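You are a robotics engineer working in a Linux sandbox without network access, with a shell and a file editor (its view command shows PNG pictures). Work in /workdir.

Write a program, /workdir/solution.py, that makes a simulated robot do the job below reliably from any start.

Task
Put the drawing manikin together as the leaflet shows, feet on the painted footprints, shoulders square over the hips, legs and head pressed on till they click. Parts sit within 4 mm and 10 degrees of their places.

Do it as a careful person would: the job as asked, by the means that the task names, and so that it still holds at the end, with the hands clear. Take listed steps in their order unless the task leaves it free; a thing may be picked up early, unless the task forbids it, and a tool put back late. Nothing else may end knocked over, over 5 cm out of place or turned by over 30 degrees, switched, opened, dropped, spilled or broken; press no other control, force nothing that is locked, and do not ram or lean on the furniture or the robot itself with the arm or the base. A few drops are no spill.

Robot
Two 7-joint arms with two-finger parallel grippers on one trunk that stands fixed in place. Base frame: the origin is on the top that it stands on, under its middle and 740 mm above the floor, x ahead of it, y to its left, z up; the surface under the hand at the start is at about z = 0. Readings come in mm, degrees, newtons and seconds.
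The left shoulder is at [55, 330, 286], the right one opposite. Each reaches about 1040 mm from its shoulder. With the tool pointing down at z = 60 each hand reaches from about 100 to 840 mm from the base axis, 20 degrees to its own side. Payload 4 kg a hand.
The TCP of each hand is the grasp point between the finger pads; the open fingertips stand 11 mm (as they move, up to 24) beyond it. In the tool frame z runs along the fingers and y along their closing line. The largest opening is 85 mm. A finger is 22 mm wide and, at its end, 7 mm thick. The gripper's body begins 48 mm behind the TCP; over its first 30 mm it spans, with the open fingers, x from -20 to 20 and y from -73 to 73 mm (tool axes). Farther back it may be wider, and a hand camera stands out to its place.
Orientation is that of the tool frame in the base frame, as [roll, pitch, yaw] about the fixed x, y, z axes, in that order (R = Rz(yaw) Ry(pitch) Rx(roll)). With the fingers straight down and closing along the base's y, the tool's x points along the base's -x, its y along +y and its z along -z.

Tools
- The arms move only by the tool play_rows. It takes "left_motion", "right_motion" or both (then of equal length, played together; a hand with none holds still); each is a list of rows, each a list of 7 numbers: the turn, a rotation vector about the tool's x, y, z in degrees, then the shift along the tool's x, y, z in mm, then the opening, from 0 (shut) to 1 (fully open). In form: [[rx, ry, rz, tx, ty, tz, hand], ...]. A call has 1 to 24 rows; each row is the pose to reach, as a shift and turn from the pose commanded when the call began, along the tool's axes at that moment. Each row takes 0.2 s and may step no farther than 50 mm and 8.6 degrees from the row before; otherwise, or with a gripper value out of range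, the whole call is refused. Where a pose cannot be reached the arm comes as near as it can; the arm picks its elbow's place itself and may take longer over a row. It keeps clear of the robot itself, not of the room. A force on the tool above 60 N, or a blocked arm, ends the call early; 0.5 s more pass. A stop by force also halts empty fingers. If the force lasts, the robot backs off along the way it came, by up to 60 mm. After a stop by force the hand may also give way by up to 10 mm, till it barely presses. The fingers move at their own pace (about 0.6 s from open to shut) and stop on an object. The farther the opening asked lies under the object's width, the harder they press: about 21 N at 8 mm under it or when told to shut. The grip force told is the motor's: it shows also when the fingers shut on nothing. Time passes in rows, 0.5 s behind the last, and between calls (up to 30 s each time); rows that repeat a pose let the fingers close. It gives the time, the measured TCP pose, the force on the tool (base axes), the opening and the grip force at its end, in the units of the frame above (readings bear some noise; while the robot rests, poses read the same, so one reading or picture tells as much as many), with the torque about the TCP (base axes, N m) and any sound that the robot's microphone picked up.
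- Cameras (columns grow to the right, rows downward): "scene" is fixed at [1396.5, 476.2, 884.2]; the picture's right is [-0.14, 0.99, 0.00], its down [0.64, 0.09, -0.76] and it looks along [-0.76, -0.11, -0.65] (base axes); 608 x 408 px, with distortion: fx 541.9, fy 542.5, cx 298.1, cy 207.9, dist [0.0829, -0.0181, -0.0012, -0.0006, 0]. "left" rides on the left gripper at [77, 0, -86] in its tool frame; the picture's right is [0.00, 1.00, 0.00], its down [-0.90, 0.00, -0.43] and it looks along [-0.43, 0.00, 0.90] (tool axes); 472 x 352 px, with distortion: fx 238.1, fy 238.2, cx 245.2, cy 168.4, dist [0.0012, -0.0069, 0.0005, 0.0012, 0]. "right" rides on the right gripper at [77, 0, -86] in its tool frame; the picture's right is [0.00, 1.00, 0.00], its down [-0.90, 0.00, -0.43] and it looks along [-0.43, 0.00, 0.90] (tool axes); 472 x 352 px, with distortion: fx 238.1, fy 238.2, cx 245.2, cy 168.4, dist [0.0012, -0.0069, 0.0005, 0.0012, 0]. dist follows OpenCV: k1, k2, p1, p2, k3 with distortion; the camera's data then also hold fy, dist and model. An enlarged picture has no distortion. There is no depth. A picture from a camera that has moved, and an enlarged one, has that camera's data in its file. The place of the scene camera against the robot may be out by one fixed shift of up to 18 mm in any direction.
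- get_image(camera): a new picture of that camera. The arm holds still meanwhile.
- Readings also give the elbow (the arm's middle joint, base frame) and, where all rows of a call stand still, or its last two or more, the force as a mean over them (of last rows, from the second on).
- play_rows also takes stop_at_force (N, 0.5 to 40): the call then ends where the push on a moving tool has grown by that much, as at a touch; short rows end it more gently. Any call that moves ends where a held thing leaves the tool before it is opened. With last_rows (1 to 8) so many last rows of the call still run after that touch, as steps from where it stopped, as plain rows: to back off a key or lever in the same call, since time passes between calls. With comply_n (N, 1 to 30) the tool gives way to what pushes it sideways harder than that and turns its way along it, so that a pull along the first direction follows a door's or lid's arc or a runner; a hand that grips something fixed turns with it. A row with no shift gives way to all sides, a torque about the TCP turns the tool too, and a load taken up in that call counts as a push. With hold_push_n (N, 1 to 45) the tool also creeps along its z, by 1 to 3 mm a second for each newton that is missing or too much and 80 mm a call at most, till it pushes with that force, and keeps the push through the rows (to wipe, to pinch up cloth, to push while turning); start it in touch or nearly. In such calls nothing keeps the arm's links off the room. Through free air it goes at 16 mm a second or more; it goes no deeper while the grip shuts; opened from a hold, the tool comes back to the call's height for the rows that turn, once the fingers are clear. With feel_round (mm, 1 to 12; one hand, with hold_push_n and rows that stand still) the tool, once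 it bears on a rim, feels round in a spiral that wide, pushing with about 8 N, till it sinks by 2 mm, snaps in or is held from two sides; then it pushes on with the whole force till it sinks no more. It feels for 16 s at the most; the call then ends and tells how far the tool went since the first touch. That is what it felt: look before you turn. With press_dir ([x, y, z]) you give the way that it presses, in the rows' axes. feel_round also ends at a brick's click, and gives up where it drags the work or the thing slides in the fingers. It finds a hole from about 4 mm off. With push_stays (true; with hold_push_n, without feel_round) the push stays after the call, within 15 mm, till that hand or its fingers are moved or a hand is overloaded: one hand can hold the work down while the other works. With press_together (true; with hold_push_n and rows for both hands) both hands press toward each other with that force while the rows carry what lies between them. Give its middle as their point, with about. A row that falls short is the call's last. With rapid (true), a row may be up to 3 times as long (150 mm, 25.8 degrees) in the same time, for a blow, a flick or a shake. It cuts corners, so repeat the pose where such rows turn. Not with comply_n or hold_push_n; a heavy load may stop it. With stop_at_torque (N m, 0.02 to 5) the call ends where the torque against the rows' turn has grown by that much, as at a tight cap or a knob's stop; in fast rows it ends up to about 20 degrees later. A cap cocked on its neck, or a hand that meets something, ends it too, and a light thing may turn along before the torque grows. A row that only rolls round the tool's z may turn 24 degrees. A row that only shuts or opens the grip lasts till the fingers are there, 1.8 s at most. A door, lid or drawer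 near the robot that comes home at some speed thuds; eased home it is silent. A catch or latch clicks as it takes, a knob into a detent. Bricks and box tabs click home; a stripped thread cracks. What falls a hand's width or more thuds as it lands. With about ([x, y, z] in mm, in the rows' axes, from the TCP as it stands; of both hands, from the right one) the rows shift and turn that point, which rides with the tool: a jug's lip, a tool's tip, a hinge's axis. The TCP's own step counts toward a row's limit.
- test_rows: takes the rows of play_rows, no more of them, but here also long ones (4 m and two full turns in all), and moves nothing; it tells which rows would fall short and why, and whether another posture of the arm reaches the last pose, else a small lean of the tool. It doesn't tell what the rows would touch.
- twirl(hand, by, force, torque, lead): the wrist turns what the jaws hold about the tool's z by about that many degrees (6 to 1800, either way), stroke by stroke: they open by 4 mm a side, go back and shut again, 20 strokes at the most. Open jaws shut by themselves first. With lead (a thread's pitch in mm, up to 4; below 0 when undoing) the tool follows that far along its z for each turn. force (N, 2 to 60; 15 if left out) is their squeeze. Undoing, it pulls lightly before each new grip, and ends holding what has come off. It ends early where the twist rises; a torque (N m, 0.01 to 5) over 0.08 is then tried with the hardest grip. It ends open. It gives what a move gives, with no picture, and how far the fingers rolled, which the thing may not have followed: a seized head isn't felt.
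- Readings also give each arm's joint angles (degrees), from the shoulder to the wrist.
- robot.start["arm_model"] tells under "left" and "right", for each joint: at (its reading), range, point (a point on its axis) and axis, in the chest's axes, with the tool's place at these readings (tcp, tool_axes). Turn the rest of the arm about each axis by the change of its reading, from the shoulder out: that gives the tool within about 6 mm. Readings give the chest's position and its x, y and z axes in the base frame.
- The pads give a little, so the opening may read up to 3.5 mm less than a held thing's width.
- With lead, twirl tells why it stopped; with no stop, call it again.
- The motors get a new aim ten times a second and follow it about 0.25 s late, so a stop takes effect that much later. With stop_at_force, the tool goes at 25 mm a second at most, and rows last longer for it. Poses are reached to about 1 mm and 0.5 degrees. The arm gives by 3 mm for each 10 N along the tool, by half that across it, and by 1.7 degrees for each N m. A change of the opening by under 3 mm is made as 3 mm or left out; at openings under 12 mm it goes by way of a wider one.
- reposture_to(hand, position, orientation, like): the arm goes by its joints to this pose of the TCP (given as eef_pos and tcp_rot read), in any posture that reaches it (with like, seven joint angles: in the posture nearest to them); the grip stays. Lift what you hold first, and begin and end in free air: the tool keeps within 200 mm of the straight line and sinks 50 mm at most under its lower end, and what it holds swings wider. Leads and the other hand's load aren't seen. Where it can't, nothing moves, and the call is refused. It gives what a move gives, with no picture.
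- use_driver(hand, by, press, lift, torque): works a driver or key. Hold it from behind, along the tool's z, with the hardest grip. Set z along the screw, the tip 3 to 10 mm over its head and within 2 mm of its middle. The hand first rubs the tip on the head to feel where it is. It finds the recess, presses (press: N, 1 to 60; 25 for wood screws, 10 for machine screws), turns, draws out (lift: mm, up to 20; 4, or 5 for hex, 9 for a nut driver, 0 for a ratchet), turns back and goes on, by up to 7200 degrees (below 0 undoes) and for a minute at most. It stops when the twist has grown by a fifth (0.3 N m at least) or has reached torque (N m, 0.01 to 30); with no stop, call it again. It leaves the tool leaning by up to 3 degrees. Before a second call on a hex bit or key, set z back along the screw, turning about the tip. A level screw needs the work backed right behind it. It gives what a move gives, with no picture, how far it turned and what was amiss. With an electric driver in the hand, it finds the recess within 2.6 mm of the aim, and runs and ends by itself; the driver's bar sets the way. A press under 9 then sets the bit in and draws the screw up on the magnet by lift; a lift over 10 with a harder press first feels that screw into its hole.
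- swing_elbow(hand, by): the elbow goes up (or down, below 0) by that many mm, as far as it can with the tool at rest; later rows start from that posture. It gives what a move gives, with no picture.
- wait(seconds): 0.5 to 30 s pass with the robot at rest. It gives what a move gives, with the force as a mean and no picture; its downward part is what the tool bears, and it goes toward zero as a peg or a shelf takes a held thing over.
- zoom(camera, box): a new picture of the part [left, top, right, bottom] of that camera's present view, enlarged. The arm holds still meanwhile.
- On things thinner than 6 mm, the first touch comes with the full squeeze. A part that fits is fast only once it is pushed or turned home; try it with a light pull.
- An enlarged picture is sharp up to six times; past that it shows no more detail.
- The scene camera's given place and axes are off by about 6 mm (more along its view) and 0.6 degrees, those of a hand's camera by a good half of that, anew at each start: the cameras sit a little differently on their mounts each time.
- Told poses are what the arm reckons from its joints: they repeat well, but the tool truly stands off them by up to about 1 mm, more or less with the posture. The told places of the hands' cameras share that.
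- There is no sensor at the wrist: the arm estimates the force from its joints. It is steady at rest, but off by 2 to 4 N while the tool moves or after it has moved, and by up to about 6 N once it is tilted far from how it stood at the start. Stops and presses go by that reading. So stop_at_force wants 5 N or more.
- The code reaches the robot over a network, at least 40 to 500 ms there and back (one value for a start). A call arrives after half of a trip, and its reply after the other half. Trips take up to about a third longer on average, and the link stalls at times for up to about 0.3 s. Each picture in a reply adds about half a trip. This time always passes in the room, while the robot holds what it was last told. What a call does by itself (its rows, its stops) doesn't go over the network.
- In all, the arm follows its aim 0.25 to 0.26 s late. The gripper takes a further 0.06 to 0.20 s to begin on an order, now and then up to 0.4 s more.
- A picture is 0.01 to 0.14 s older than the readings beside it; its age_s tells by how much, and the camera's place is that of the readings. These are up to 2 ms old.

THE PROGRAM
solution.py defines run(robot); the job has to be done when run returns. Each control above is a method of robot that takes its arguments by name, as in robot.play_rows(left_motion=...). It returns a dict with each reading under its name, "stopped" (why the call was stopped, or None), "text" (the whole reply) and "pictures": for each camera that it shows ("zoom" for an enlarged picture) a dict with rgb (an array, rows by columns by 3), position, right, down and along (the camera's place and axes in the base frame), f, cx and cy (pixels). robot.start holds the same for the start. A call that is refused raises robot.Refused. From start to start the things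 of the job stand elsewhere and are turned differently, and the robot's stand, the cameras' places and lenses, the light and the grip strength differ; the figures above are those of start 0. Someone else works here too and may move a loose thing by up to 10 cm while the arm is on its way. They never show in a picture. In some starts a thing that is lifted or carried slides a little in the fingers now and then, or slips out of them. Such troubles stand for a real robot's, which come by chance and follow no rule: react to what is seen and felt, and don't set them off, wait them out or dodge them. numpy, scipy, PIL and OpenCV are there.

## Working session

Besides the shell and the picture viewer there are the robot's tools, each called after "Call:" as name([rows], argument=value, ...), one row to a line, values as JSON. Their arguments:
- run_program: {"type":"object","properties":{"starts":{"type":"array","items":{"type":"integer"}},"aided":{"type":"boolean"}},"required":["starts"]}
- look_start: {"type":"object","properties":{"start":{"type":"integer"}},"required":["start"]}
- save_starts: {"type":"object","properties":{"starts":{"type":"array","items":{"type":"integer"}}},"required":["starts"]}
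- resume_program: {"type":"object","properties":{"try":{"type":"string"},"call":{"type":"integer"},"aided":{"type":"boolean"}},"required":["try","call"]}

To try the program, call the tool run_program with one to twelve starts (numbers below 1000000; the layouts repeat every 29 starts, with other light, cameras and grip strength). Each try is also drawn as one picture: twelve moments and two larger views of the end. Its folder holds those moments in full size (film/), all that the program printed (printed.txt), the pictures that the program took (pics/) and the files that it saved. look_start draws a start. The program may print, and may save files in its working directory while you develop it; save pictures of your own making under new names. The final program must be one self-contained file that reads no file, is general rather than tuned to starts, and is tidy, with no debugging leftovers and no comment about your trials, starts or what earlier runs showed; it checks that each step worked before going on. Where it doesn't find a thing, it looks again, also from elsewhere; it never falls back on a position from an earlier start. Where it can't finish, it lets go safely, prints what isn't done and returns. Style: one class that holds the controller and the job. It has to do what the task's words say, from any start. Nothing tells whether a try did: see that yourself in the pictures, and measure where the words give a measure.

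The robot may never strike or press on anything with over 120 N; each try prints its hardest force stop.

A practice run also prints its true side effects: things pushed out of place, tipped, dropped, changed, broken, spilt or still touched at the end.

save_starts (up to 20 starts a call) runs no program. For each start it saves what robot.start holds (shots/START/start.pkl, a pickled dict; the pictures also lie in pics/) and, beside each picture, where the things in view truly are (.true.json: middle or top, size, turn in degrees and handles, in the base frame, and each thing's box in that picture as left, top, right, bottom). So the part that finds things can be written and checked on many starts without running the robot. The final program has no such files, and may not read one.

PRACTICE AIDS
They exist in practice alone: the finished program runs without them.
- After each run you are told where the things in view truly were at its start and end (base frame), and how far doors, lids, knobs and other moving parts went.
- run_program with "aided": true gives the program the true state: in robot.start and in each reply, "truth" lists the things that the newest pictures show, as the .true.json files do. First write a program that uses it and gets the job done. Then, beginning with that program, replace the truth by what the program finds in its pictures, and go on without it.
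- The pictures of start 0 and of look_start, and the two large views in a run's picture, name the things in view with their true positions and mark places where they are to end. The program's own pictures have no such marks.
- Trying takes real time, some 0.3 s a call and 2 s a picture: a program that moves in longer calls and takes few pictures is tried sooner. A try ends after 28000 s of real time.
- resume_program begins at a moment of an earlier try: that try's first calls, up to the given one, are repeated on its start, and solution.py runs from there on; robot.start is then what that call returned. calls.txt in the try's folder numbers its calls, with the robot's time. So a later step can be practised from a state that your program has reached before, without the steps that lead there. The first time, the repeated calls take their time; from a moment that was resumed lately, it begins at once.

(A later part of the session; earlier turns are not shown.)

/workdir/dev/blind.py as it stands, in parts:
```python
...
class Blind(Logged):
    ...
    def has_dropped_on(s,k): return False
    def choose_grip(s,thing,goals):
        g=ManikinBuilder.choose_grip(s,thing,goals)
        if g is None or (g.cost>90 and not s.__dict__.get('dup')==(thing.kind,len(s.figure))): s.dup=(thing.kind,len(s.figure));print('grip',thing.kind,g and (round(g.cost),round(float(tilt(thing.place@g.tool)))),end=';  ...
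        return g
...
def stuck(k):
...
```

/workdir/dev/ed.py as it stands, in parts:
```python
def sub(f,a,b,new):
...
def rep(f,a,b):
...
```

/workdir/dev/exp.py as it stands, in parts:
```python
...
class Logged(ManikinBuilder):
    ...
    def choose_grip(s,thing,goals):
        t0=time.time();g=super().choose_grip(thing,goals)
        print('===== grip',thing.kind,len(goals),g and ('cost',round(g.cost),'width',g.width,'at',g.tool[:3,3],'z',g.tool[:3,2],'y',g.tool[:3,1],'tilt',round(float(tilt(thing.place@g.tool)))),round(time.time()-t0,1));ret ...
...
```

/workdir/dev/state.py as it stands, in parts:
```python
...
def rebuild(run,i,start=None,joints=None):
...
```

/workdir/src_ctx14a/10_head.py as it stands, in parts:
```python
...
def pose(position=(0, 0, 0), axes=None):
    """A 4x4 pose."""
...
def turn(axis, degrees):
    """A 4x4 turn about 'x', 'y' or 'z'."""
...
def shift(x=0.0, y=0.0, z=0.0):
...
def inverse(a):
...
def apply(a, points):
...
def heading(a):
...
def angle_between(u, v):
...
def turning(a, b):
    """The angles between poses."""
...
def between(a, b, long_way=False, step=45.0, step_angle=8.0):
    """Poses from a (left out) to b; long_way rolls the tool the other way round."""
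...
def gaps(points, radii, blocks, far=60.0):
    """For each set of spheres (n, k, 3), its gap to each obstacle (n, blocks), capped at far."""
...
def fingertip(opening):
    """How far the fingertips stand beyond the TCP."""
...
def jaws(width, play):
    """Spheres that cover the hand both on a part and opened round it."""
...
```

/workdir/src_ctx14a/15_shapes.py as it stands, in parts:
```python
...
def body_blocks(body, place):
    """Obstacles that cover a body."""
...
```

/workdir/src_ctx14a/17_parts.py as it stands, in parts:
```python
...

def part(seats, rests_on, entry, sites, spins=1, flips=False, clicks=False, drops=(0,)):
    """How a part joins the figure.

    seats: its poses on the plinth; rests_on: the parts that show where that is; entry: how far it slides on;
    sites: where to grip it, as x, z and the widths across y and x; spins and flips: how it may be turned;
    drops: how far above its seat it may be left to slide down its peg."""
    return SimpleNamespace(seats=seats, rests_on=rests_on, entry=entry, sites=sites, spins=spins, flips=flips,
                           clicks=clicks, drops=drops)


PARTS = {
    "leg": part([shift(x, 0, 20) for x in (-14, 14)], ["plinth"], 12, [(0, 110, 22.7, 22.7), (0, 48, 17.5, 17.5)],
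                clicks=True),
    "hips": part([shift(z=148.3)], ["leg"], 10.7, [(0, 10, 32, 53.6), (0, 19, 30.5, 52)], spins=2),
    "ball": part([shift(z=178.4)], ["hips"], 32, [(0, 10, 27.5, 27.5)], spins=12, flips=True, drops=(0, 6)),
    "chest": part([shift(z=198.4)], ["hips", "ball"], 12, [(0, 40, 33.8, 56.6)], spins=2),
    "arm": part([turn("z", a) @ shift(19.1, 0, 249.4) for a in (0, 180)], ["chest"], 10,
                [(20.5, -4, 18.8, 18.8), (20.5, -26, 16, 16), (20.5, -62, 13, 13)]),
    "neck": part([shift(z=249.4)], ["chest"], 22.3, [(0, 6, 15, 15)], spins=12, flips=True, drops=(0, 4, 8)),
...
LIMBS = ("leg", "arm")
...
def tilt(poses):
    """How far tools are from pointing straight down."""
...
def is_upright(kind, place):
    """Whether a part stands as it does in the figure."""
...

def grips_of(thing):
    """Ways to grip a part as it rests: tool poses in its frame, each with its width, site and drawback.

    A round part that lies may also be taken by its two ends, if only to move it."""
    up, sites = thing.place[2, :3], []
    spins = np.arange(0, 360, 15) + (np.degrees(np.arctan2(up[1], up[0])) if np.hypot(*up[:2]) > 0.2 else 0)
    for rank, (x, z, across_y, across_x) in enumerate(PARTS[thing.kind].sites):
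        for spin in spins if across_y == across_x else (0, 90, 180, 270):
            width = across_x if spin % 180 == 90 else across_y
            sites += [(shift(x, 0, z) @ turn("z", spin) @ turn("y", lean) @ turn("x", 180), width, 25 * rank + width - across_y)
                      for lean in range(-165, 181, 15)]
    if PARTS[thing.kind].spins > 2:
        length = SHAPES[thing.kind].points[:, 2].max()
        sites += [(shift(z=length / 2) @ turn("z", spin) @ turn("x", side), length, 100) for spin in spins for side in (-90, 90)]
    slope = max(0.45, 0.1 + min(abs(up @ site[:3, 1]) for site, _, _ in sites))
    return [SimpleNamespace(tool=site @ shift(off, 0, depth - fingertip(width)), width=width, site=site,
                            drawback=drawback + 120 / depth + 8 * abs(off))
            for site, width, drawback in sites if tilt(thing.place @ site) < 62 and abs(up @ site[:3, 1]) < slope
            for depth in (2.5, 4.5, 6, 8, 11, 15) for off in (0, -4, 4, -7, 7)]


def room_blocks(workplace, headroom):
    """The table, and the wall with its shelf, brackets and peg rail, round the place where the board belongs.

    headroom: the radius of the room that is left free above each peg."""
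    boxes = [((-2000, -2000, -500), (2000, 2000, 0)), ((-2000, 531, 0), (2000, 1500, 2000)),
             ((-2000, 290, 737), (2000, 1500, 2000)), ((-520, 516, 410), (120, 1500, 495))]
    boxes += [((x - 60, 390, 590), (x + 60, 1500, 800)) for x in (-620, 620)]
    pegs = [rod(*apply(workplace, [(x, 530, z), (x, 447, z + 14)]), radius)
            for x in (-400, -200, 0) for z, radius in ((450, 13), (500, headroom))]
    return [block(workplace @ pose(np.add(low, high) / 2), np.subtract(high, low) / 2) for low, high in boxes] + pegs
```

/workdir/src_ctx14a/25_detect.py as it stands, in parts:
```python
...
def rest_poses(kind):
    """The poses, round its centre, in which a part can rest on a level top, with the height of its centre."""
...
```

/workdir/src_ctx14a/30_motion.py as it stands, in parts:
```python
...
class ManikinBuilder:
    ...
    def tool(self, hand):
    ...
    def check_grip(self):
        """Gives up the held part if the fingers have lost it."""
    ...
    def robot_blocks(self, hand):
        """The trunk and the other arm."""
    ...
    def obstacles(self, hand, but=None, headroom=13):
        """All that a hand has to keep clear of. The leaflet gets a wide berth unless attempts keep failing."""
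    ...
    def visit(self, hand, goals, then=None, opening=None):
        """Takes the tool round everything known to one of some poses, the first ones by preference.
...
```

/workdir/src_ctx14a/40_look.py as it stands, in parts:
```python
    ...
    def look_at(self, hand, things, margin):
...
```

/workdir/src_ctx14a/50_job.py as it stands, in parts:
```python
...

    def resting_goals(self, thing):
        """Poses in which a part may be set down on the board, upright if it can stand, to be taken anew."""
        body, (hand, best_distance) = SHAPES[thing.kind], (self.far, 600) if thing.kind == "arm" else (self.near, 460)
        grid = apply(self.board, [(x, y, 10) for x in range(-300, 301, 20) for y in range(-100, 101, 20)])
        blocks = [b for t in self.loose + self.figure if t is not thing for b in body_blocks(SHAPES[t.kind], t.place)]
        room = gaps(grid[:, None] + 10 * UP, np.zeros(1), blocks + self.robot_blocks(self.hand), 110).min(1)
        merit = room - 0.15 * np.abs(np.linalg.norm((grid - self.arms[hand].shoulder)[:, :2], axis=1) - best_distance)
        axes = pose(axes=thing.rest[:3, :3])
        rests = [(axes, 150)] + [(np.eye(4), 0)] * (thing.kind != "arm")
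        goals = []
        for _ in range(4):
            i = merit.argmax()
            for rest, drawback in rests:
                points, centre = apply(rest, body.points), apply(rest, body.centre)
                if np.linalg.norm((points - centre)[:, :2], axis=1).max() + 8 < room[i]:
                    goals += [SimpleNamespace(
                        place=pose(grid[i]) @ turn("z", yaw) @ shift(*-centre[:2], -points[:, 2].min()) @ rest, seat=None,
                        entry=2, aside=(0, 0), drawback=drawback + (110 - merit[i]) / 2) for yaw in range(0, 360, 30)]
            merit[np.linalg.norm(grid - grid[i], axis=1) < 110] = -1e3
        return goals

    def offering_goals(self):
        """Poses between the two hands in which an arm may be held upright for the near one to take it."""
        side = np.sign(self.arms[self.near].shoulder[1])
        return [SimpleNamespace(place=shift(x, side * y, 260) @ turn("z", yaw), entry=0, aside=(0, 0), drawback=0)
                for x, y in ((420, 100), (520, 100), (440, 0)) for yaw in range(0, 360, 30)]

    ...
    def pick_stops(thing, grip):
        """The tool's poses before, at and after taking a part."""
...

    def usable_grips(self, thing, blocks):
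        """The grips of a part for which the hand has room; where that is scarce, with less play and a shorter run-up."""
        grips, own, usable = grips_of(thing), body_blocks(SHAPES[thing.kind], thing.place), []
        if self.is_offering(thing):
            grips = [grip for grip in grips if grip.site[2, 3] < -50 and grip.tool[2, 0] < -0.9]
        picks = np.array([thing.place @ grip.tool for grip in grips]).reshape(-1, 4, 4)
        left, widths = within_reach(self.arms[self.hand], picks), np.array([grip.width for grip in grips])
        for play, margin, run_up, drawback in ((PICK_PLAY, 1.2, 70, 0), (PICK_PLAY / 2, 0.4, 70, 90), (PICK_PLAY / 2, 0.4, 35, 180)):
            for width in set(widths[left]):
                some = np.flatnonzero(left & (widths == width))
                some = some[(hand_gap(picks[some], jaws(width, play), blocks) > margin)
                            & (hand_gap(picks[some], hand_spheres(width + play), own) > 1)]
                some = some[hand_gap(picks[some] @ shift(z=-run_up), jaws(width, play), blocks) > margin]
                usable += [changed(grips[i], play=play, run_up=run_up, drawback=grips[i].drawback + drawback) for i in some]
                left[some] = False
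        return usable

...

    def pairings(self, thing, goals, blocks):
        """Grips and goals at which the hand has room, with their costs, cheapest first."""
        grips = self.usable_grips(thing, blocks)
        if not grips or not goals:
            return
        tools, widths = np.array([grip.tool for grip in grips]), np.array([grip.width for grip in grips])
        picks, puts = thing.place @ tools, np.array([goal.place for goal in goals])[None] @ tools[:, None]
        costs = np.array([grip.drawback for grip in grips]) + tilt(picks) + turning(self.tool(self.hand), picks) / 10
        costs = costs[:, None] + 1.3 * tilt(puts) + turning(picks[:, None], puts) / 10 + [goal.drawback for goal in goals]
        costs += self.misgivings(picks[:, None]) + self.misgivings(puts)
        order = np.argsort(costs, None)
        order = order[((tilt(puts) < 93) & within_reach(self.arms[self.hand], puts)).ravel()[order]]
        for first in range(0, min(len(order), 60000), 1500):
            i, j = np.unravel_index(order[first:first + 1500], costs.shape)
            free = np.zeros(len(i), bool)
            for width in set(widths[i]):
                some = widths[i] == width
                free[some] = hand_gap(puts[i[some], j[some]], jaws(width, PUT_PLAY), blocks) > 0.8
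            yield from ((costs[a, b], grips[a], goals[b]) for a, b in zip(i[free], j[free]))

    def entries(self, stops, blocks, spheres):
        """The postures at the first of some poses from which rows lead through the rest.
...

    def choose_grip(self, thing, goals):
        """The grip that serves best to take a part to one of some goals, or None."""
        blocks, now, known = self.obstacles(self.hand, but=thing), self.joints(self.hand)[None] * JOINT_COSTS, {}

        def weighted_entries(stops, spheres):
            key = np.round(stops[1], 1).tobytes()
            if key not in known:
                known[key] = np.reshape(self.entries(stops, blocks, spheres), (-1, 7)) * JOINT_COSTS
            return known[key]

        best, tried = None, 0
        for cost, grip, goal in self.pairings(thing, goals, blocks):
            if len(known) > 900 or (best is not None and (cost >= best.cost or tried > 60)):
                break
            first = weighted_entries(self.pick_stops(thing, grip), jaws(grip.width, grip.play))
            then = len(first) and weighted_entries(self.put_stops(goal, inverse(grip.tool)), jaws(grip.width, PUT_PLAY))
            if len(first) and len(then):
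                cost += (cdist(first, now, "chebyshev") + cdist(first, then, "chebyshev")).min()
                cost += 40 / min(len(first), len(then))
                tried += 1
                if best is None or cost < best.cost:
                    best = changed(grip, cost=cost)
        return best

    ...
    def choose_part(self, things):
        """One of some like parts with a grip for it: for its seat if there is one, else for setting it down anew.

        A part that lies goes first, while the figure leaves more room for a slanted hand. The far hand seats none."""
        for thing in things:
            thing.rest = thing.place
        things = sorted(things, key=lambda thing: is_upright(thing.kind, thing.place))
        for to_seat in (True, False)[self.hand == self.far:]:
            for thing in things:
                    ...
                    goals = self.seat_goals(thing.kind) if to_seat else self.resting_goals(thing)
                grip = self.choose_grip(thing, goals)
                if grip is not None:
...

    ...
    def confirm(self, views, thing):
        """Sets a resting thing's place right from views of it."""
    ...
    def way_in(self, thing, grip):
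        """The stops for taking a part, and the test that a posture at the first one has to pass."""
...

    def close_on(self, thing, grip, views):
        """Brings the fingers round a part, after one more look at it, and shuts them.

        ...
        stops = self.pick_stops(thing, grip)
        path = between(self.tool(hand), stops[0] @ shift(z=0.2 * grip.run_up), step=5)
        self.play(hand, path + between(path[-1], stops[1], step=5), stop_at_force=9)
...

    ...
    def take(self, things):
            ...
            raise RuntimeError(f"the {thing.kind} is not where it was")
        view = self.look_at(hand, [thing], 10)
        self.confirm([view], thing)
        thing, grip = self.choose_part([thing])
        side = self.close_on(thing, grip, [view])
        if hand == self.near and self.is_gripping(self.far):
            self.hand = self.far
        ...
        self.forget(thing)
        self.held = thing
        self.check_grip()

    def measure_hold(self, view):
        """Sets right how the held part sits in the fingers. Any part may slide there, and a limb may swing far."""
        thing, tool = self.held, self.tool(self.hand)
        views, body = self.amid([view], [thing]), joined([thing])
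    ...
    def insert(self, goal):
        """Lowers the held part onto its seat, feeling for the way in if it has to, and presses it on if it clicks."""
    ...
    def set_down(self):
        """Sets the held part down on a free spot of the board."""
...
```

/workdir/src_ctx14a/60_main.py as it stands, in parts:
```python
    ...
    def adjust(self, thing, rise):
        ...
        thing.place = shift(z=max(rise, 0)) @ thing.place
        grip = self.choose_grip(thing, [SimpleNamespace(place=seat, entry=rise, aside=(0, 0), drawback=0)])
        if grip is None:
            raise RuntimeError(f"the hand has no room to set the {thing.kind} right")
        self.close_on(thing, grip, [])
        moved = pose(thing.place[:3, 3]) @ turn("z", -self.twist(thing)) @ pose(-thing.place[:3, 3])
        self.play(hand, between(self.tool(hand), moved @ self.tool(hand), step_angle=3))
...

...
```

View /tmp/a.png

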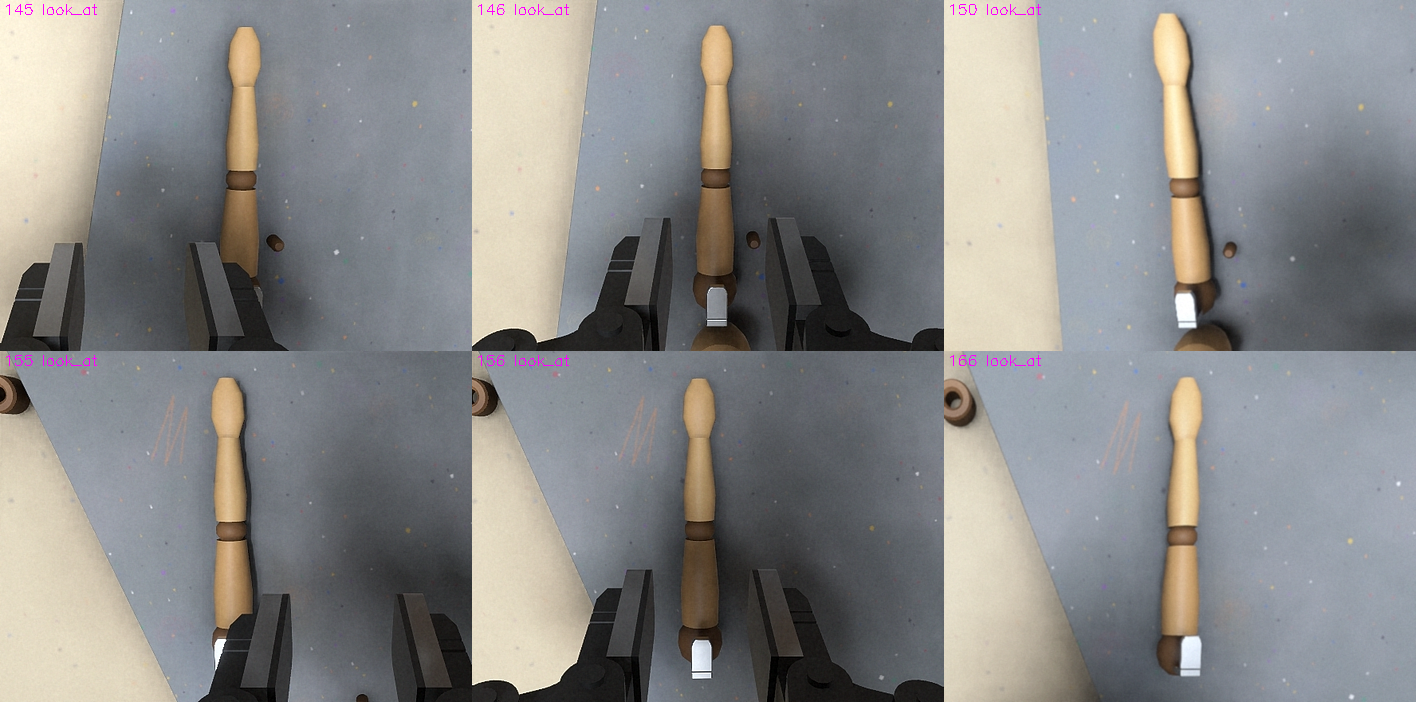

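```bash
cd /workdir/dev; python3 - <<'E'
from ed import *
rep('17_parts.py','def part(seats, rests_on, entry, sites, spins=1, flips=False, clicks=False, drops=(0,)):','def part(seats, rests_on, entry, sites, spins=1, flips=False, clicks=False, drops=(0,), outward=0):')
rep('17_parts.py','''    drops: how far above its seat it may be left to slide down its peg."""''','''    drops: how far above its seat it may be left to slide down its peg;
    outward: how far along its x the fingers are best set off, to have room beside the figure."""''')
rep('17_parts.py','clicks=clicks, drops=drops)','clicks=clicks, drops=drops, outward=outward)')
rep('17_parts.py','(20.5, -62, 13, 13)]),','(20.5, -62, 13, 13)], outward=4),')
sub('17_parts.py','def grips_of(thing):','def room_blocks','''def grips_at(thing, sites, firm):
    """Grips at some sites, each with its width and drawback: tool poses in a part's frame, more or less deep and off centre."""
    return [SimpleNamespace(tool=site @ shift(off, 0, depth - fingertip(width)), width=width, site=site, firm=firm,
                            drawback=drawback + 120 / depth + 8 * abs(off - PARTS[thing.kind].outward * site[0, 0]))
            for site, width, drawback in sites if tilt(thing.place @ site) < 62 and abs(thing.place[2] @ site[:, 1]) < 0.45
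            for depth in (2.5, 4.5, 6, 8, 11, 15) for off in (0, -4, 4, -7, 7)]


def grips_of(thing):
    """Ways to grip a part firmly as it rests."""
    up, sites = thing.place[2, :3], []
    spins = np.arange(0, 360, 15) + (np.degrees(np.arctan2(up[1], up[0])) if np.hypot(*up[:2]) > 0.2 else 0)
    for rank, (x, z, across_y, across_x) in enumerate(PARTS[thing.kind].sites):
        for spin in spins if across_y == across_x else (0, 90, 180, 270):
            width = across_x if spin % 180 == 90 else across_y
            sites += [(shift(x, 0, z) @ turn("z", spin) @ turn("y", lean) @ turn("x", 180), width, 25 * rank + width - across_y)
                      for lean in range(-165, 181, 15)]
    return grips_at(thing, sites, True)


def pinches_of(thing):
    """Ways to take a small part by two outermost points that about face each other, if only to move it."""
    points, sites = apply(thing.place, SHAPES[thing.kind].points), []
    along = heading(thing.place if abs(thing.place[2, 2]) > 0.9 else thing.place @ turn("y", 90))
    for frame in [turn("z", along + yaw) for yaw in range(0, 360, 15) if thing.kind not in LIMBS]:
        across = points @ frame[:3, 1]
        low, high = (points[np.abs(across - end) < 1.5].mean(0) for end in (across.min(), across.max()))
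        width, skew = round(np.ptp(across)), angle_between(high - low, frame[:3, 1])
        if width < MAX_OPENING - PICK_PLAY and skew < 24:
            middle = inverse(thing.place) @ pose((low + high) / 2) @ frame
            sites += [(middle @ turn("y", lean) @ turn("x", 180), width, 3 * skew + 4 * width) for lean in range(-60, 61, 15)]
    return grips_at(thing, sites, False)


''')
rep('50_job.py','''    def usable_grips(self, thing, blocks):
        """The grips of a part for which the hand has room; where that is scarce, with less play and a shorter run-up."""
        grips, own, usable = grips_of(thing), body_blocks(SHAPES[thing.kind], thing.place), []
''','''    def usable_grips(self, thing, grips, blocks):
        """Those grips of a part for which the hand has room; where that is scarce, with less play and a shorter run-up."""
        own, usable = body_blocks(SHAPES[thing.kind], thing.place), []
''')
rep('50_job.py','''    def pairings(self, thing, goals, blocks):
        """Grips and goals at which the hand has room, with their costs, cheapest first."""
        grips = self.usable_grips(thing, blocks)
''','''    def pairings(self, thing, grips, goals, blocks):
        """Grips and goals at which the hand has room, with their costs, cheapest first."""
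        grips = self.usable_grips(thing, grips, blocks)
''')
rep('50_job.py','''    def choose_grip(self, thing, goals):
        """The grip that serves best to take a part to one of some goals, or None."""''','''    def choose_grip(self, thing, grips, goals):
        """The one of some grips that serves best to take a part to one of some goals, or None."""''')
rep('50_job.py','self.pairings(thing, goals, blocks):','self.pairings(thing, grips, goals, blocks):')
rep('50_job.py','for to_seat in (True, False)[self.hand == self.far:]:','for to_seat, ways in ((True, grips_of), (False, grips_of), (False, pinches_of))[self.hand == self.far:]:')
rep('50_job.py','grip = self.choose_grip(thing, goals)','grip = self.choose_grip(thing, ways(thing), goals)')
rep('60_main.py','grip = self.choose_grip(thing, [SimpleNamespace(','grip = self.choose_grip(thing, grips_of(thing), [SimpleNamespace(')
sub('50_job.py','    def close_on(self, thing, grip, views):','        path = between(self.tool(hand), stops[0] @','''    def line_up(self, thing, grip, views):
        """Brings the open fingers before a part, and adds a look from there to some views.

        Tells whether the part is turned as it seemed."""
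        stops, passable = self.way_in(thing, grip)
        if not self.visit(self.hand, stops[:1], lambda _: passable, grip.width + grip.play):
            raise RuntimeError(f"the hand can't get at the {thing.kind}")
        views.append(self.look_at(self.hand, [thing], 10))
        self.confirm(views, thing)
        return turning(thing.place @ grip.tool, stops[1]) < 15

    def close_on(self, thing, grip):
        """Brings the fingers round a part and shuts them.

        Tells to which side, along their closing line, the part has drawn the tool."""
        hand, opening, stops = self.hand, grip.width + grip.play, self.pick_stops(thing, grip)
''')
rep('50_job.py','''        view = self.look_at(hand, [thing], 10)
        self.confirm([view], thing)
        thing, grip = self.choose_part([thing])
        side = self.close_on(thing, grip, [view])
''','''        views = [self.look_at(hand, [thing], 10)]
        self.confirm(views, thing)
        for _ in range(3):
            thing, grip = self.choose_part([thing])
            if self.line_up(thing, grip, views):
                break
        else:
            raise RuntimeError(f"can't tell how the {thing.kind} is turned")
        side = self.close_on(thing, grip)
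''')
rep('50_job.py','''        self.held = thing
        self.check_grip()

    def measure_hold''','''        self.held = thing
        self.check_grip()
        if not grip.firm:
            self.set_down()

    def measure_hold''')
rep('60_main.py','''        if grip is None:
            raise RuntimeError(f"the hand has no room to set the {thing.kind} right")
        self.close_on(thing, grip, [])
''','''        if grip is None or not self.line_up(thing, grip, []):
            raise RuntimeError(f"the hand finds no grip to set the {thing.kind} right")
        self.close_on(thing, grip)
''')
E
sed -i 's/def choose_grip(s,thing,goals)/def choose_grip(s,thing,grips,goals)/; s/choose_grip(thing,goals)/choose_grip(thing,grips,goals)/; s/choose_grip(s,thing,goals)/choose_grip(s,thing,grips,goals)/' exp.py blind.py; grep -n 'choose_grip\|close_on\|usable_grips' exp.py blind.py dead.py driver_drop.py fake.py | cut -c1-150; cat dead.py; sed -n '/def guess/,$p' fake.py | cut -c1-230 | head -40
```

```text
exp.py:41:    def choose_grip(s,thing,grips,goals):
exp.py:42:        t0=time.time();g=super().choose_grip(thing,grips,goals)
blind.py:30:    def choose_grip(s,thing,grips,goals):
blind.py:31:        g=ManikinBuilder.choose_grip(s,thing,grips,goals)
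"""where can a part rest without any grip being found?"""
from blind import *
def setup(k,kind):
    F=Fake(k);b=Blind(F);b.find_workplace();b.work_with(b.near);b.face(b.near,apply(b.board,STATIONS[0]),400)
    for kd in ORDER[:ORDER.index(kind)]:
        t=[t for t in b.loose if t.kind==kd][0];b.forget(t);t.seat=b.free_seats(kd)[0];t.place=b.figure[0].place@t.seat;t.clicked=True;b.figure.append(t)
        u=[u for u in F.things if u.kind==kd and not F.seat_of(u)][0];u.place=t.place
    return b,F
def drop(b,F,t,rng,low,high):
    body=SHAPES[t.kind];rests=rest_poses(t.kind);lying=[R for R in rests if abs(R[2,2])<.9];up=[R for R in rests if R[2,2]>.99] or lying
    while True:
        R=(up if rng.random()<.3 else lying);R=R[rng.integers(len(R))]
        P=settled(body,b.board@shift(*rng.uniform(low,high),30)@turn('z',rng.uniform(0,15))@R,b.ground);sp=body_spheres(body,P)
        bl=[x for o in b.loose+b.figure if o is not t and o.kind!='leaflet' for x in body_blocks(SHAPES[o.kind],o.place)]+b.robot_blocks(b.far)[:3]
        lf=[o for o in b.loose if o.kind=='leaflet'][0];bl.append(block(lf.place@shift(0,90,20),(210,90,20)))
        if gaps(sp[None,:,:3],sp[:,3],bl).min()>-.5 and apply(inverse(b.board),sp[:,:3])[:,1].min()>-245: return P
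def attempt(b,t):
    try: return b.choose_part([t])[1]
    except RuntimeError: return None
if __name__=='__main__':
    import io,contextlib
    out=[];rng=np.random.default_rng(int(sys.argv[3]) if len(sys.argv)>3 else 0)
    for k in eval(sys.argv[1]):
        for kind in ('head','neck','ball','hips','chest','leg','arm'):
            with contextlib.redirect_stdout(io.StringIO()):
                b,F=setup(k,kind);c,G=setup(k,kind);c.work_with(c.far)
            b.failed_aims=c.failed_aims=[shift(z=999)]*3
            for n in range(int(sys.argv[2])):
                t=[t for t in b.loose if t.kind==kind][0];u=[t for t in c.loose if t.kind==kind][0]
                t.place=u.place=drop(b,F,t,rng,(-370,-200),(370,190));t0=time.time()
                with contextlib.redirect_stdout(io.StringIO()):
                    res='near' if attempt(b,t) else 'far' if np.linalg.norm(t.place[:3,3]-b.arms[b.far].shoulder)<850 and attempt(c,u) else 'NONE'
                p=apply(inverse(b.board)@t.place,SHAPES[kind].centre);out.append((k,kind,res,t.place))
                if res!='near': print(k,kind,res,p.round(),'up',t.place[2,2].round(2),'axis',(inverse(b.board)@t.place)[:2,2].round(2).tolist(),round(time.time()-t0),flush=True)
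                pickle.dump(out,open('/tmp/dead.pkl','wb'))
    print(len(out),{r:sum(o[2]==r for o in out) for r in('near','far','NONE')})
    def guess(s,t):
        k=kind_of(t)
        if k not in PARTS or t['tilt']<8 or t['tilt']>170: return true_pose(t)
        b=SHAPES[k];mid=(b.points.min(0)+b.points.max(0))/2;ext=np.diff(t['foot_top_z'])[0]
        R=min(rest_poses(k),key=lambda R:abs(np.degrees(np.arccos(R[2,2].clip(-1,1)))-t['tilt'])+abs(np.ptp(apply(R,b.points)[:,2])-ext))
        R=turn('z',t['yaw'])@pose(axes=R[:3,:3])@pose(-mid);return settled(b,pose(t['centre'])@R,s.ground)
    def scatter(s,t,near,r):
        b=SHAPES[t.kind];rests=[R for R in rest_poses(t.kind) if abs(R[2,2])<.9]
        for _ in range(500):
            P=settled(b,pose(near*(1,1,0)+[*s.rng.uniform(-r,r,2),10])@turn('z',s.rng.uniform(0,15))@rests[s.rng.integers(len(rests))],s.ground)
            sp=body_spheres(b,P);y=apply(inverse(s.board),sp[:,:3])[:,1]
            if y.max()<150 and y.min()>-220 and gaps(sp[None,:,:3],sp[:,3],[x for o in s.things if o is not t and o.kind not in('board','leaflet') for x in body_blocks(SHAPES[o.kind],o.place)]).min()>3: break
        t.place=P;print('FAKE scatter',t.kind,(inverse(s.board)@P)[:3,3],'up',P[2,:3])
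    def T(s,h): return forward(s.arms[h],np.array([s.r[h+'_joint angles']],float))[2][0]
    def put(s,h,q,dt):
        s.r[h+'_joint angles']=q;T=s.T(h);s.r[h+'_eef_pos']=T[:3,3];s.r[h+'_tcp_rot']=Rotation.from_matrix(T[:3,:3]).as_euler('xyz',degrees=True)
        if s.held and s.held[0]==h: s.held[1].place=T@s.held[2]
        s.r['clock']=round(s.r['clock']+dt,1);s.r['text']=s.text;s.text='';return dict(s.r)
    def seat_of(s,t,tol=2.5):
        for seat in PARTS[t.kind].seats:
            for same in symmetries(t.kind):
                d=inverse(s.plinth@seat)@t.place@same
                if np.hypot(*d[:2,3])<tol and d[2,2]>.99 and -12<d[2,3]<PARTS[t.kind].entry and (PARTS[t.kind].spins>2 or abs(heading(d))<12): return s.plinth@seat@turn('z',heading(d))@inverse(same),d
    def bump(s,h,q):
        sp=hand_spheres(s.r[h+'_grip_width']);P=apply(forward(s.arms[h],q)[2][0],sp[:,:3])
        for t in s.things:
            if not any(x and x[0]==h and x[1] is t for x in(s.held,s.also)) and t.kind not in('leaflet',) and s.r[h+'_grip_width']>1:
                g=gaps(P[None],sp[:,3],body_blocks(SHAPES[t.kind],t.place),5).min()
                if g<-1.5: print('FAKE BUMP',t.kind,round(g,1))
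    def hand_gap(s):
        a,b=[(apply(s.T(h),sp[:,:3]),sp[:,3]) for h in HANDS for sp in[hand_spheres(s.r[h+'_grip_width'])]]
        return round(float((cdist(a[0],b[0])-a[1][:,None]-b[1]).min()),1)
    def play_rows(s,**k):
        h='left' if 'left_motion' in k else 'right';q=np.array(s.r[h+'_joint angles'],float)[None];T=forward(s.arms[h],q)[2][0];rows=k[h+'_motion'];prev=np.eye(4)
        assert 1<=len(rows)<=24
        for r in rows:
            D=pose(r[3:6],Rotation.from_rotvec(r[:3],degrees=True).as_matrix());d,a=apart(D,prev);assert d<=50 and a<=8.6,(d,a);prev=D
            q=approach(s.arms[h],q,T@D)[0]
        w=rows[-1][6]*85
        if s.held and s.held[0]==h:
```

```bash
cd /workdir/dev; cat > /tmp/s4.py <<'E'
import sys; sys.path.insert(0,'/workdir/dev')
from state import *
import collections
for run,i,kind in (('041_start233',71,'hips'),('038_start6',159,'head')):
    b,F,L=rebuild(run,i)
    if kind=='hips':
        t=SimpleNamespace(kind='hips',place=L[71]['found'][1],merit=2);b.loose=[x for x in b.loose if x.kind!='hips']+[t]
    t=[t for t in b.loose if t.kind==kind][0];b.hand=b.near;b.failed_aims=[shift(z=999)]*3
    print(collections.Counter((g.width,round(g.drawback-120/15)) for g in pinches_of(t)[25::30]))
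    try: t,g=b.choose_part([t]);print(g.firm,g.width,g.play,(t.place@g.tool)[:3,3],(t.place@g.site)[:3,3])
    except RuntimeError as e: print(e)
for kind in ('neck','ball','head','chest','hips'):
    for R in rest_poses(kind)[::13][:5]:
        t=SimpleNamespace(kind=kind,place=R);print(kind,R[2,:3].round(2).tolist(),sorted({(round(g.drawback-8),g.width) for g in pinches_of(t)[25::30]})[:4])
E
export OMP_NUM_THREADS=1; python3 /tmp/s4.py; sed -i 's/t.place=u.place=drop(b,F,t,rng,(-370,-200),(370,190))/t.place=u.place=drop(b,F,t,rng,*eval(os.environ.get("AREA","(-370,-200),(370,190)")))/' dead.py; (AREA="(-370,-172),(370,-135)" timeout 500 python3 dead.py "[1]" 12 > /tmp/d1.txt 2>&1 &) ; timeout 500 python3 dead.py "[6]" 14 > /tmp/d2.txt 2>&1; sleep 20; cat /tmp/d1.txt /tmp/d2.txt
```

```text
Counter({(52, 250): 18, (52, 256): 18, (66, 304): 18, (66, 290): 18, (65, 291): 18, (67, 280): 18, (67, 295): 18, (62, 315): 18, (53, 248): 18})
===== grip hips 2 None 0.0
===== grip hips 96 None 0.0
===== grip hips 96 ('cost', 427, 'width', 53, 'at', array([ 3.6,  8.1, 10.5]), 'z', array([-0.5, -0.9,  0.1]), 'y', array([-0.9,  0.5, -0.3]), 'tilt', 0) 2.4
False 53 14.0 [ 716.1 -358.8   32.1] [ 716.1 -358.8   22.6]
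Counter({(38, 164): 36, (27, 111): 18, (28, 159): 18, (35, 193): 18, (37, 190): 18, (38, 163): 18, (37, 188): 18, (35, 196): 18, (28, 157): 18})
===== grip head 12 None 0.1
===== grip head 96 None 0.1
===== grip head 96 ('cost', 398, 'width', 38, 'at', array([ 14.7, -10.7,  19.5]), 'z', array([-0.8,  0.6, -0.1]), 'y', array([-0.2, -0.2,  1. ]), 'tilt', 15) 3.1
False 38 14.0 [ 243.8 -273.7   40.9] [ 239.8 -271.3   23.2]
neck [0.0, 0.0, 1.0] [(60, 15)]
ball [0.0, 0.0, 1.0] [(108, 27), (114, 28)]
ball [0.66, 0.44, 0.61] [(108, 27), (116, 27), (119, 27), (123, 28)]
ball [0.38, -0.92, 0.11] [(108, 27), (117, 28), (124, 28), (138, 27)]
ball [0.38, -0.92, 0.11] [(108, 27), (117, 28), (124, 28), (138, 27)]
head [0.91, -0.38, 0.14] [(108, 27), (158, 28), (163, 38), (164, 38)]
head [0.91, -0.38, 0.14] [(108, 27), (158, 28), (163, 38), (164, 38)]
head [0.4, 0.27, -0.88] [(108, 27), (128, 27), (156, 28)]
chest [0.0, -1.0, 0.09] [(228, 57), (275, 67), (288, 59), (302, 64)]
chest [0.0, -1.0, 0.09] [(228, 57), (275, 67), (288, 59), (302, 64)]
chest [-0.95, 0.0, 0.3] [(136, 34), (346, 69)]
chest [-0.95, 0.0, 0.3] [(136, 34), (346, 69)]
chest [0.0, 0.0, 1.0] [(136, 34), (228, 57), (233, 57), (260, 55)]
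hips [0.0, 0.98, -0.18] [(216, 54), (234, 54), (260, 64), (284, 67)]
hips [0.0, 0.98, -0.18] [(216, 54), (234, 54), (260, 64), (284, 67)]
hips [0.0, 0.0, 1.0] [(128, 32), (216, 54), (225, 54), (247, 52)]
hips [0.95, 0.0, -0.32] [(128, 32), (275, 67), (288, 67), (310, 63)]
hips [0.95, 0.0, -0.32] [(128, 32), (275, 67), (288, 67), (310, 63)]
6 head NONE [288. 164.  13.] up 0.14 axis [-0.77, -0.62] 2
6 neck far [169. 162.   6.] up 1.0 axis [0.0, 0.0] 5
6 neck NONE [223. 160.   7.] up 0.0 axis [0.45, -0.89] 1
6 chest NONE [232. 189.  16.] up 0.09 axis [-0.77, 0.64] 2
6 arm NONE [278. 167.  12.] up -0.06 axis [-0.91, 0.42] 2
98 {'near': 93, 'far': 1, 'NONE': 4}
```

```bash
cd /workdir/dev; sleep 60; cat /tmp/d1.txt; export OMP_NUM_THREADS=1; (python3 -u blind.py "[26,1]" lying=arm > /tmp/blind_a.txt 2>&1 &); timeout 500 python3 -u blind.py "[0,24,13]" slip=hips > /tmp/blind_b.txt 2>&1;  grep -E 'END|STUCK|Trying|^--|Error|BUMP' /tmp/blind_?.txt | cut -c1-170
```

```text
/tmp/blind_a.txt:-- 26 FAKE scatter arm [-106.5   -2.3   14.2] up [0.3 1.  0. ]
/tmp/blind_a.txt:END 477.4 cpu 182 rep 55 seated 9
/tmp/blind_a.txt:-- 1 FAKE scatter arm [-106.5   -2.3   14.2] up [0.3 1.  0. ]
/tmp/blind_a.txt:grip arm None; grip arm None; Trying again: the hand has no room to take the arm.
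/tmp/blind_a.txt:grip arm None; grip arm None; Trying again: the hand has no room to take the arm.
/tmp/blind_a.txt:grip arm None; grip arm None; Trying again: the hand has no room to take the arm.
/tmp/blind_a.txt:grip arm None; grip arm None; Trying again: the hand has no room to take the arm.
/tmp/blind_a.txt:grip arm None; grip arm None; Trying again: the hand has no room to take the arm.
/tmp/blind_a.txt:grip arm None; grip arm None; Trying again: the hand has no room to take the arm.
/tmp/blind_a.txt:grip arm None; grip arm None; Trying again: the hand has no room to take the arm.
/tmp/blind_a.txt:STUCK arm END 388.8 cpu 143 rep 41 seated 6
/tmp/blind_b.txt:-- 0 FAKE seated leg [-0.  0. -1.] -0.0
/tmp/blind_b.txt:END 332.7 cpu 141 rep 24 seated 9
/tmp/blind_b.txt:-- 24 grip leg None; FAKE seated leg [-0.  0. -1.] -0.0
/tmp/blind_b.txt:Trying again: the hips has left the fingers.
/tmp/blind_b.txt:END 325.0 cpu 229 rep 4 seated 2
/tmp/blind_b.txt:-- 13 grip leg None; plan stand_off ['leg'] 2 8; FAKE seated leg [-0.  0. -1.] 0.0
/tmp/blind_b.txt:Trying again: the hips has left the fingers.
```

```bash
cd /workdir/dev; cat /tmp/d1.txt; sed -n '/^-- 24/,$p' /tmp/blind_b.txt | cut -c1-220; sed -n '/^-- 1 /,$p' /tmp/blind_a.txt | cut -c1-200 | head -14; cat > /tmp/s2.py <<'E'
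import sys; sys.path.insert(0,'/workdir/dev')
from blind import *
import __main__,collections; __main__.Blind=Blind
b,F=stuck(1);b.cut_off=[];b.hand=b.near
t=[t for t in b.loose if t.kind=='arm'][0];t.rest=t.place
print((inverse(b.board)@t.place).round(2).tolist(),np.linalg.norm(t.place[:3,3]-b.arms[b.far].shoulder))
blocks=b.obstacles(b.near,but=t);G=grips_of(t);U=b.usable_grips(t,G,blocks)
print(len(G),collections.Counter((g.width,round(float(tilt(t.place@g.tool))),len(b.entries(b.pick_stops(t,g),blocks,jaws(g.width,g.play)))) for g in U))
print(len(b.resting_goals(t)))
for o in b.loose: print(o.kind,apply(inverse(b.board),o.place[:3,3]))
E
OMP_NUM_THREADS=1 python3 /tmp/s2.py
```

```text
84 {'near': 84, 'far': 0, 'NONE': 0}
-- 24 grip leg None; FAKE seated leg [-0.  0. -1.] -0.0
grip leg None; grip leg None; /tmp/built_15701.py:1031: UserWarning: Gimbal lock detected. Setting third angle to zero since it is not possible to uniquely determine all angles.
  reply = getattr(self.robot, name)(**arguments)
FAKE set down leg [-181.1   58.8   10. ] [ 0. -0.  1.]
FAKE seated leg [-0.  -0.1 -1. ] -0.0
grip hips (134, 30); FAKE scatter hips [-54.2  83.6  27.9] up [ 0.   1.  -0.2]
Trying again: the hips has left the fingers.
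grip hips None; grip hips None; FAKE set down hips [-169.    48.2   27.9] [-0.   1.  -0.2]
grip hips None; grip hips None; FAKE set down hips [-169.    48.2   27.9] [ 0.   1.  -0.2]
grip hips None; grip hips None; FAKE set down hips [-169.    48.2   27.9] [ 0.   1.  -0.2]
grip hips None; grip hips None; FAKE set down hips [-169.    48.2   27.9] [ 0.   1.  -0.2]
grip hips None; grip hips None; FAKE set down hips [-169.    48.2   27.9] [-0.   1.  -0.2]
grip hips None; grip hips None; FAKE set down hips [-169.    48.2   27.9] [ 0.   1.  -0.2]
grip hips None; grip hips None; FAKE set down hips [-169.    48.2   27.9] [-0.   1.  -0.2]
grip hips None; grip hips None; FAKE set down hips [-169.    48.2   27.9] [-0.   1.  -0.2]
grip hips None; grip hips None; FAKE set down hips [-169.    48.2   27.9] [ 0.   1.  -0.2]
Giving up: too many attempts have failed. Not done: hips put on, ball put on, chest put on, arm put on, arm put on, neck put on, head put on.
END 325.0 cpu 229 rep 4 seated 2
-- 13 grip leg None; plan stand_off ['leg'] 2 8; FAKE seated leg [-0.  0. -1.] 0.0
grip leg None; plan stand_off ['leg'] 6 8; grip leg None; FAKE set down leg [ 81.3 -65.5  18.4] [-1. -0.  0.]
plan stand_off ['leg'] 2 10; FAKE seated leg [-0.  0. -1.] -0.0
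grip hips (197, 15); plan stand_off ['hips'] 6 10; FAKE scatter hips [ 74.2 -82.5  27.9] up [ 0.   1.  -0.2]
Trying again: the hips has left the fingers.
plan stand_off ['hips'] 5 9; FAKE seated hips [ 0.  0. -1.] 0.0
plan stand_off ['ball'] 2 11; FAKE seated ball [-0. -0. -1.] 30.0
FAKE seated chest [-0.  0. -1.] 0.0
FAKE seated arm [-0. -0. -1.] 0.0
-- 1 FAKE scatter arm [-106.5   -2.3   14.2] up [0.3 1.  0. ]
FAKE seated leg [-0. -0. -1.] -0.0
FAKE seated leg [ 0. -0. -1.] -0.0
plan stand_off ['hips'] 1 9; FAKE seated hips [ 0. -0. -1.] 0.0
FAKE seated ball [-0.  0. -1.] 150.0
plan stand_off ['chest'] 2 9; plan stand_off ['chest'] 1 9; FAKE seated chest [ 0.  0. -1.] -0.0
grip arm None; plan stand_off ['arm'] 5 8; FAKE seated arm [-0. -0. -1.] 0.0
grip arm None; grip arm None; Trying again: the hand has no room to take the arm.
grip arm None; grip arm None; Trying again: the hand has no room to take the arm.
grip arm None; grip arm None; FAKE set down arm [ -96.7 -135.3   14.2] [0.3 1.  0. ]
grip arm None; grip arm None; Trying again: the hand has no room to take the arm.
grip arm None; grip arm None; Trying again: the hand has no room to take the arm.
grip arm None; grip arm None; FAKE set down arm [ -96.7 -135.3   14.2] [0.3 1.  0. ]
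grip arm None; grip arm None; Trying again: the hand has no room to take the arm.
[[0.47, -0.15, 0.87, -96.71], [0.84, -0.21, -0.49, -135.27], [0.26, 0.96, 0.03, 14.2], [0.0, 0.0, 0.0, 1.0]] 788.1880000927226
4500 Counter({(16, 13, 19): 30, (13, 2, 20): 30, (16, 17, 15): 28, (16, 2, 20): 22, (16, 43, 15): 20, (16, 47, 4): 20, (13, 17, 15): 18, (13, 43, 15): 16, (16, 28, 17): 14, (16, 2, 18): 14, (13, 47, 4): 14, (16, 32, 7): 12, (16, 15, 22): 12, (18.8, 15, 18): 12, (13, 13, 21): 12, (13, 32, 7): 12, (16, 15, 17): 11, (16, 35, 7): 10, (18.8, 22, 10): 10, (13, 28, 19): 10, (13, 15, 12): 10, (16, 58, 19): 9, (16, 62, 4): 9, (13, 13, 19): 9, (16, 32, 9): 8, (16, 20, 17): 8, (16, 49, 3): 8, (16, 22, 10): 8, (13, 58, 17): 8, (13, 28, 17): 8, (13, 35, 5): 8, (13, 62, 4): 8, (13, 15, 20): 8, (18.8, 20, 19): 7, (16, 28, 15): 6, (16, 45, 14): 6, (16, 32, 13): 6, (16, 22, 19): 6, (16, 20, 19): 6, (16, 32, 16): 6, (18.8, 49, 3): 6, (18.8, 35, 7): 6, (16, 49, 6): 4, (16, 45, 9): 4, (18.8, 32, 15): 4, (18.8, 45, 9): 4, (13, 32, 5): 4, (13, 45, 14): 4, (13, 32, 12): 4, (13, 20, 19): 4, (13, 22, 15): 4, (13, 49, 5): 4, (13, 35, 7): 4, (13, 22, 10): 4, (13, 20, 17): 4, (13, 32, 16): 4, (13, 45, 13): 4, (16, 49, 4): 4, (16, 15, 16): 3, (16, 59, 11): 3, (18.8, 59, 11): 3, (13, 49, 4): 3, (16, 59, 17): 3, (18.8, 32, 14): 2, (18.8, 45, 10): 2, (13, 17, 13): 2, (13, 15, 22): 2, (16, 22, 17): 2, (16, 35, 6): 2, (16, 15, 15): 2, (16, 20, 21): 2, (16, 45, 11): 2, (13, 59, 16): 2, (13, 59, 11): 2, (18.8, 20, 18): 1, (13, 13, 20): 1, (13, 49, 3): 1})
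48
neck [  42.6 -166.6    7.5]
head [91.2 47.4 10. ]
leaflet [-97.  200.5   0. ]
rack [250.  80.  10.]
arm [ -96.7 -135.3   14.2]
```

```bash
cd /workdir/dev; python3 - <<'E'
from ed import *
sub('50_job.py','    def resting_goals(self, thing):','    def offering_goals','''    def resting_spots(self, thing):
        """Some spots of the board, well within reach of the hand that is to take a part next, with their room and merit."""
        hand, best_distance = (self.far, 600) if thing.kind == "arm" else (self.near, 460)
        grid = apply(self.board, [(x, y, 10) for x in range(-300, 301, 20) for y in range(-100, 101, 20)])
        blocks = [b for t in self.loose + self.figure if t is not thing for b in body_blocks(SHAPES[t.kind], t.place)]
        room = gaps(grid[:, None] + 10 * UP, np.zeros(1), blocks + self.robot_blocks(self.hand), 110).min(1)
        off = np.abs(np.linalg.norm((grid - self.arms[hand].shoulder)[:, :2], axis=1) - best_distance)
        merit = room - 0.15 * off - 4 * np.maximum(off - 100, 0)
        for _ in range(4):
            i = merit.argmax()
            yield grid[i], room[i], merit[i]
            merit[np.linalg.norm(grid - grid[i], axis=1) < 110] = -1e4

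    def resting_goals(self, thing):
        """Poses in which a part may be set down on the board, to be taken anew.

        It should stand; if it has to lie, then with its top to the front, and not each time in the same way."""
        body, goals = SHAPES[thing.kind], []
        for spot, room, merit in self.resting_spots(thing):
            for rest in [pose(axes=thing.rest[:3, :3])] + [np.eye(4)] * (thing.kind != "arm"):
                points, centre = apply(rest, body.points), apply(rest, body.centre)
                if np.linalg.norm((points - centre)[:, :2], axis=1).max() + 8 < room:
                    for yaw in range(0, 360, 30):
                        place = pose(spot) @ turn("z", yaw) @ shift(*-centre[:2], -points[:, 2].min()) @ rest
                        lying = 170 + 35 * place[:3, 2] @ self.board[:3, 1] + self.random.uniform(0, 40)
                        goals.append(SimpleNamespace(place=place, seat=None, entry=2, aside=(0, 0),
                                                     drawback=(110 - merit) / 2 + lying * (not is_upright(thing.kind, place))))
        return goals

''')
E
export OMP_NUM_THREADS=1; (timeout 570 python3 -u blind.py "[1,4,24]" lying=arm > /tmp/blind_a.txt 2>&1 &); timeout 570 python3 -u blind.py "[24,10,13]" slip=hips > /tmp/blind_b.txt 2>&1;  grep -E 'END|STUCK|Trying|^--|Error|BUMP|set down' /tmp/blind_?.txt | cut -c1-170
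```

```text
/tmp/blind_a.txt:-- 1 FAKE scatter arm [-106.5   -2.3   14.2] up [0.3 1.  0. ]
/tmp/blind_a.txt:grip arm None; grip arm None; Trying again: the hand has no room to take the arm.
/tmp/blind_a.txt:grip arm None; grip arm None; Trying again: the hand has no room to take the arm.
/tmp/blind_a.txt:grip arm None; grip arm None; FAKE set down arm [ 142.5 -122.2   14.2] [0.3 1.  0. ]
/tmp/blind_a.txt:END 480.4 cpu 177 rep 50 seated 9
/tmp/blind_a.txt:-- 4 FAKE scatter arm [-106.5   -2.3   14.2] up [0.3 1.  0. ]
/tmp/blind_a.txt:grip arm None; grip arm None; Trying again: the hand has no room to take the arm.
/tmp/blind_a.txt:grip arm None; grip arm None; Trying again: the hand has no room to take the arm.
/tmp/blind_a.txt:grip arm None; grip arm None; FAKE set down arm [162.5 -82.2  14.2] [0.3 1.  0. ]
/tmp/blind_a.txt:grip neck None; grip neck None; grip neck None; Trying again: the hand has no room to take the neck.
/tmp/blind_a.txt:grip neck None; grip neck None; grip neck None; Trying again: the hand has no room to take the neck.
/tmp/blind_a.txt:grip neck None; grip neck None; grip neck None; Trying again: the hand has no room to take the neck.
/tmp/blind_a.txt:plan stand_off ['neck'] 2 9; FAKE set down neck [ 300. -100.   10.] [ 0. -0.  1.]
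/tmp/blind_a.txt:END 534.0 cpu 215 rep 56 seated 9
/tmp/blind_a.txt:-- 24 FAKE scatter arm [-106.5   -2.3   14.2] up [0.3 1.  0. ]
/tmp/blind_a.txt:FAKE set down leg [-100.4 -101.6   10. ] [-0.  0.  1.]
/tmp/blind_b.txt:-- 24 grip leg None; FAKE seated leg [-0.  0. -1.] -0.0
/tmp/blind_b.txt:FAKE set down leg [-181.1   58.8   10. ] [ 0. -0.  1.]
/tmp/blind_b.txt:Trying again: the hips has left the fingers.
/tmp/blind_b.txt:grip hips None; grip hips None; FAKE set down hips [224.7 -84.5  27.9] [-0.   1.  -0.2]
/tmp/blind_b.txt:END 430.0 cpu 178 rep 31 seated 9
/tmp/blind_b.txt:-- 10 grip leg (222, 45); FAKE seated leg [-0.  0. -1.] -0.0
/tmp/blind_b.txt:grip leg None; grip leg None; FAKE set down leg [-79.6 -45.2  18.4] [-1.  0.  0.]
/tmp/blind_b.txt:Trying again: the hips has left the fingers.
/tmp/blind_b.txt:END 478.8 cpu 146 rep 55 seated 9
/tmp/blind_b.txt:-- 13 grip leg None; plan stand_off ['leg'] 2 9; FAKE seated leg [-0.  0. -1.] 0.0
/tmp/blind_b.txt:grip leg None; plan stand_off ['leg'] 6 9; grip leg None; FAKE set down leg [140.5 -31.9  18.4] [-1. -0.  0.]
/tmp/blind_b.txt:END 460.2 cpu 144 rep 53 seated 9
```

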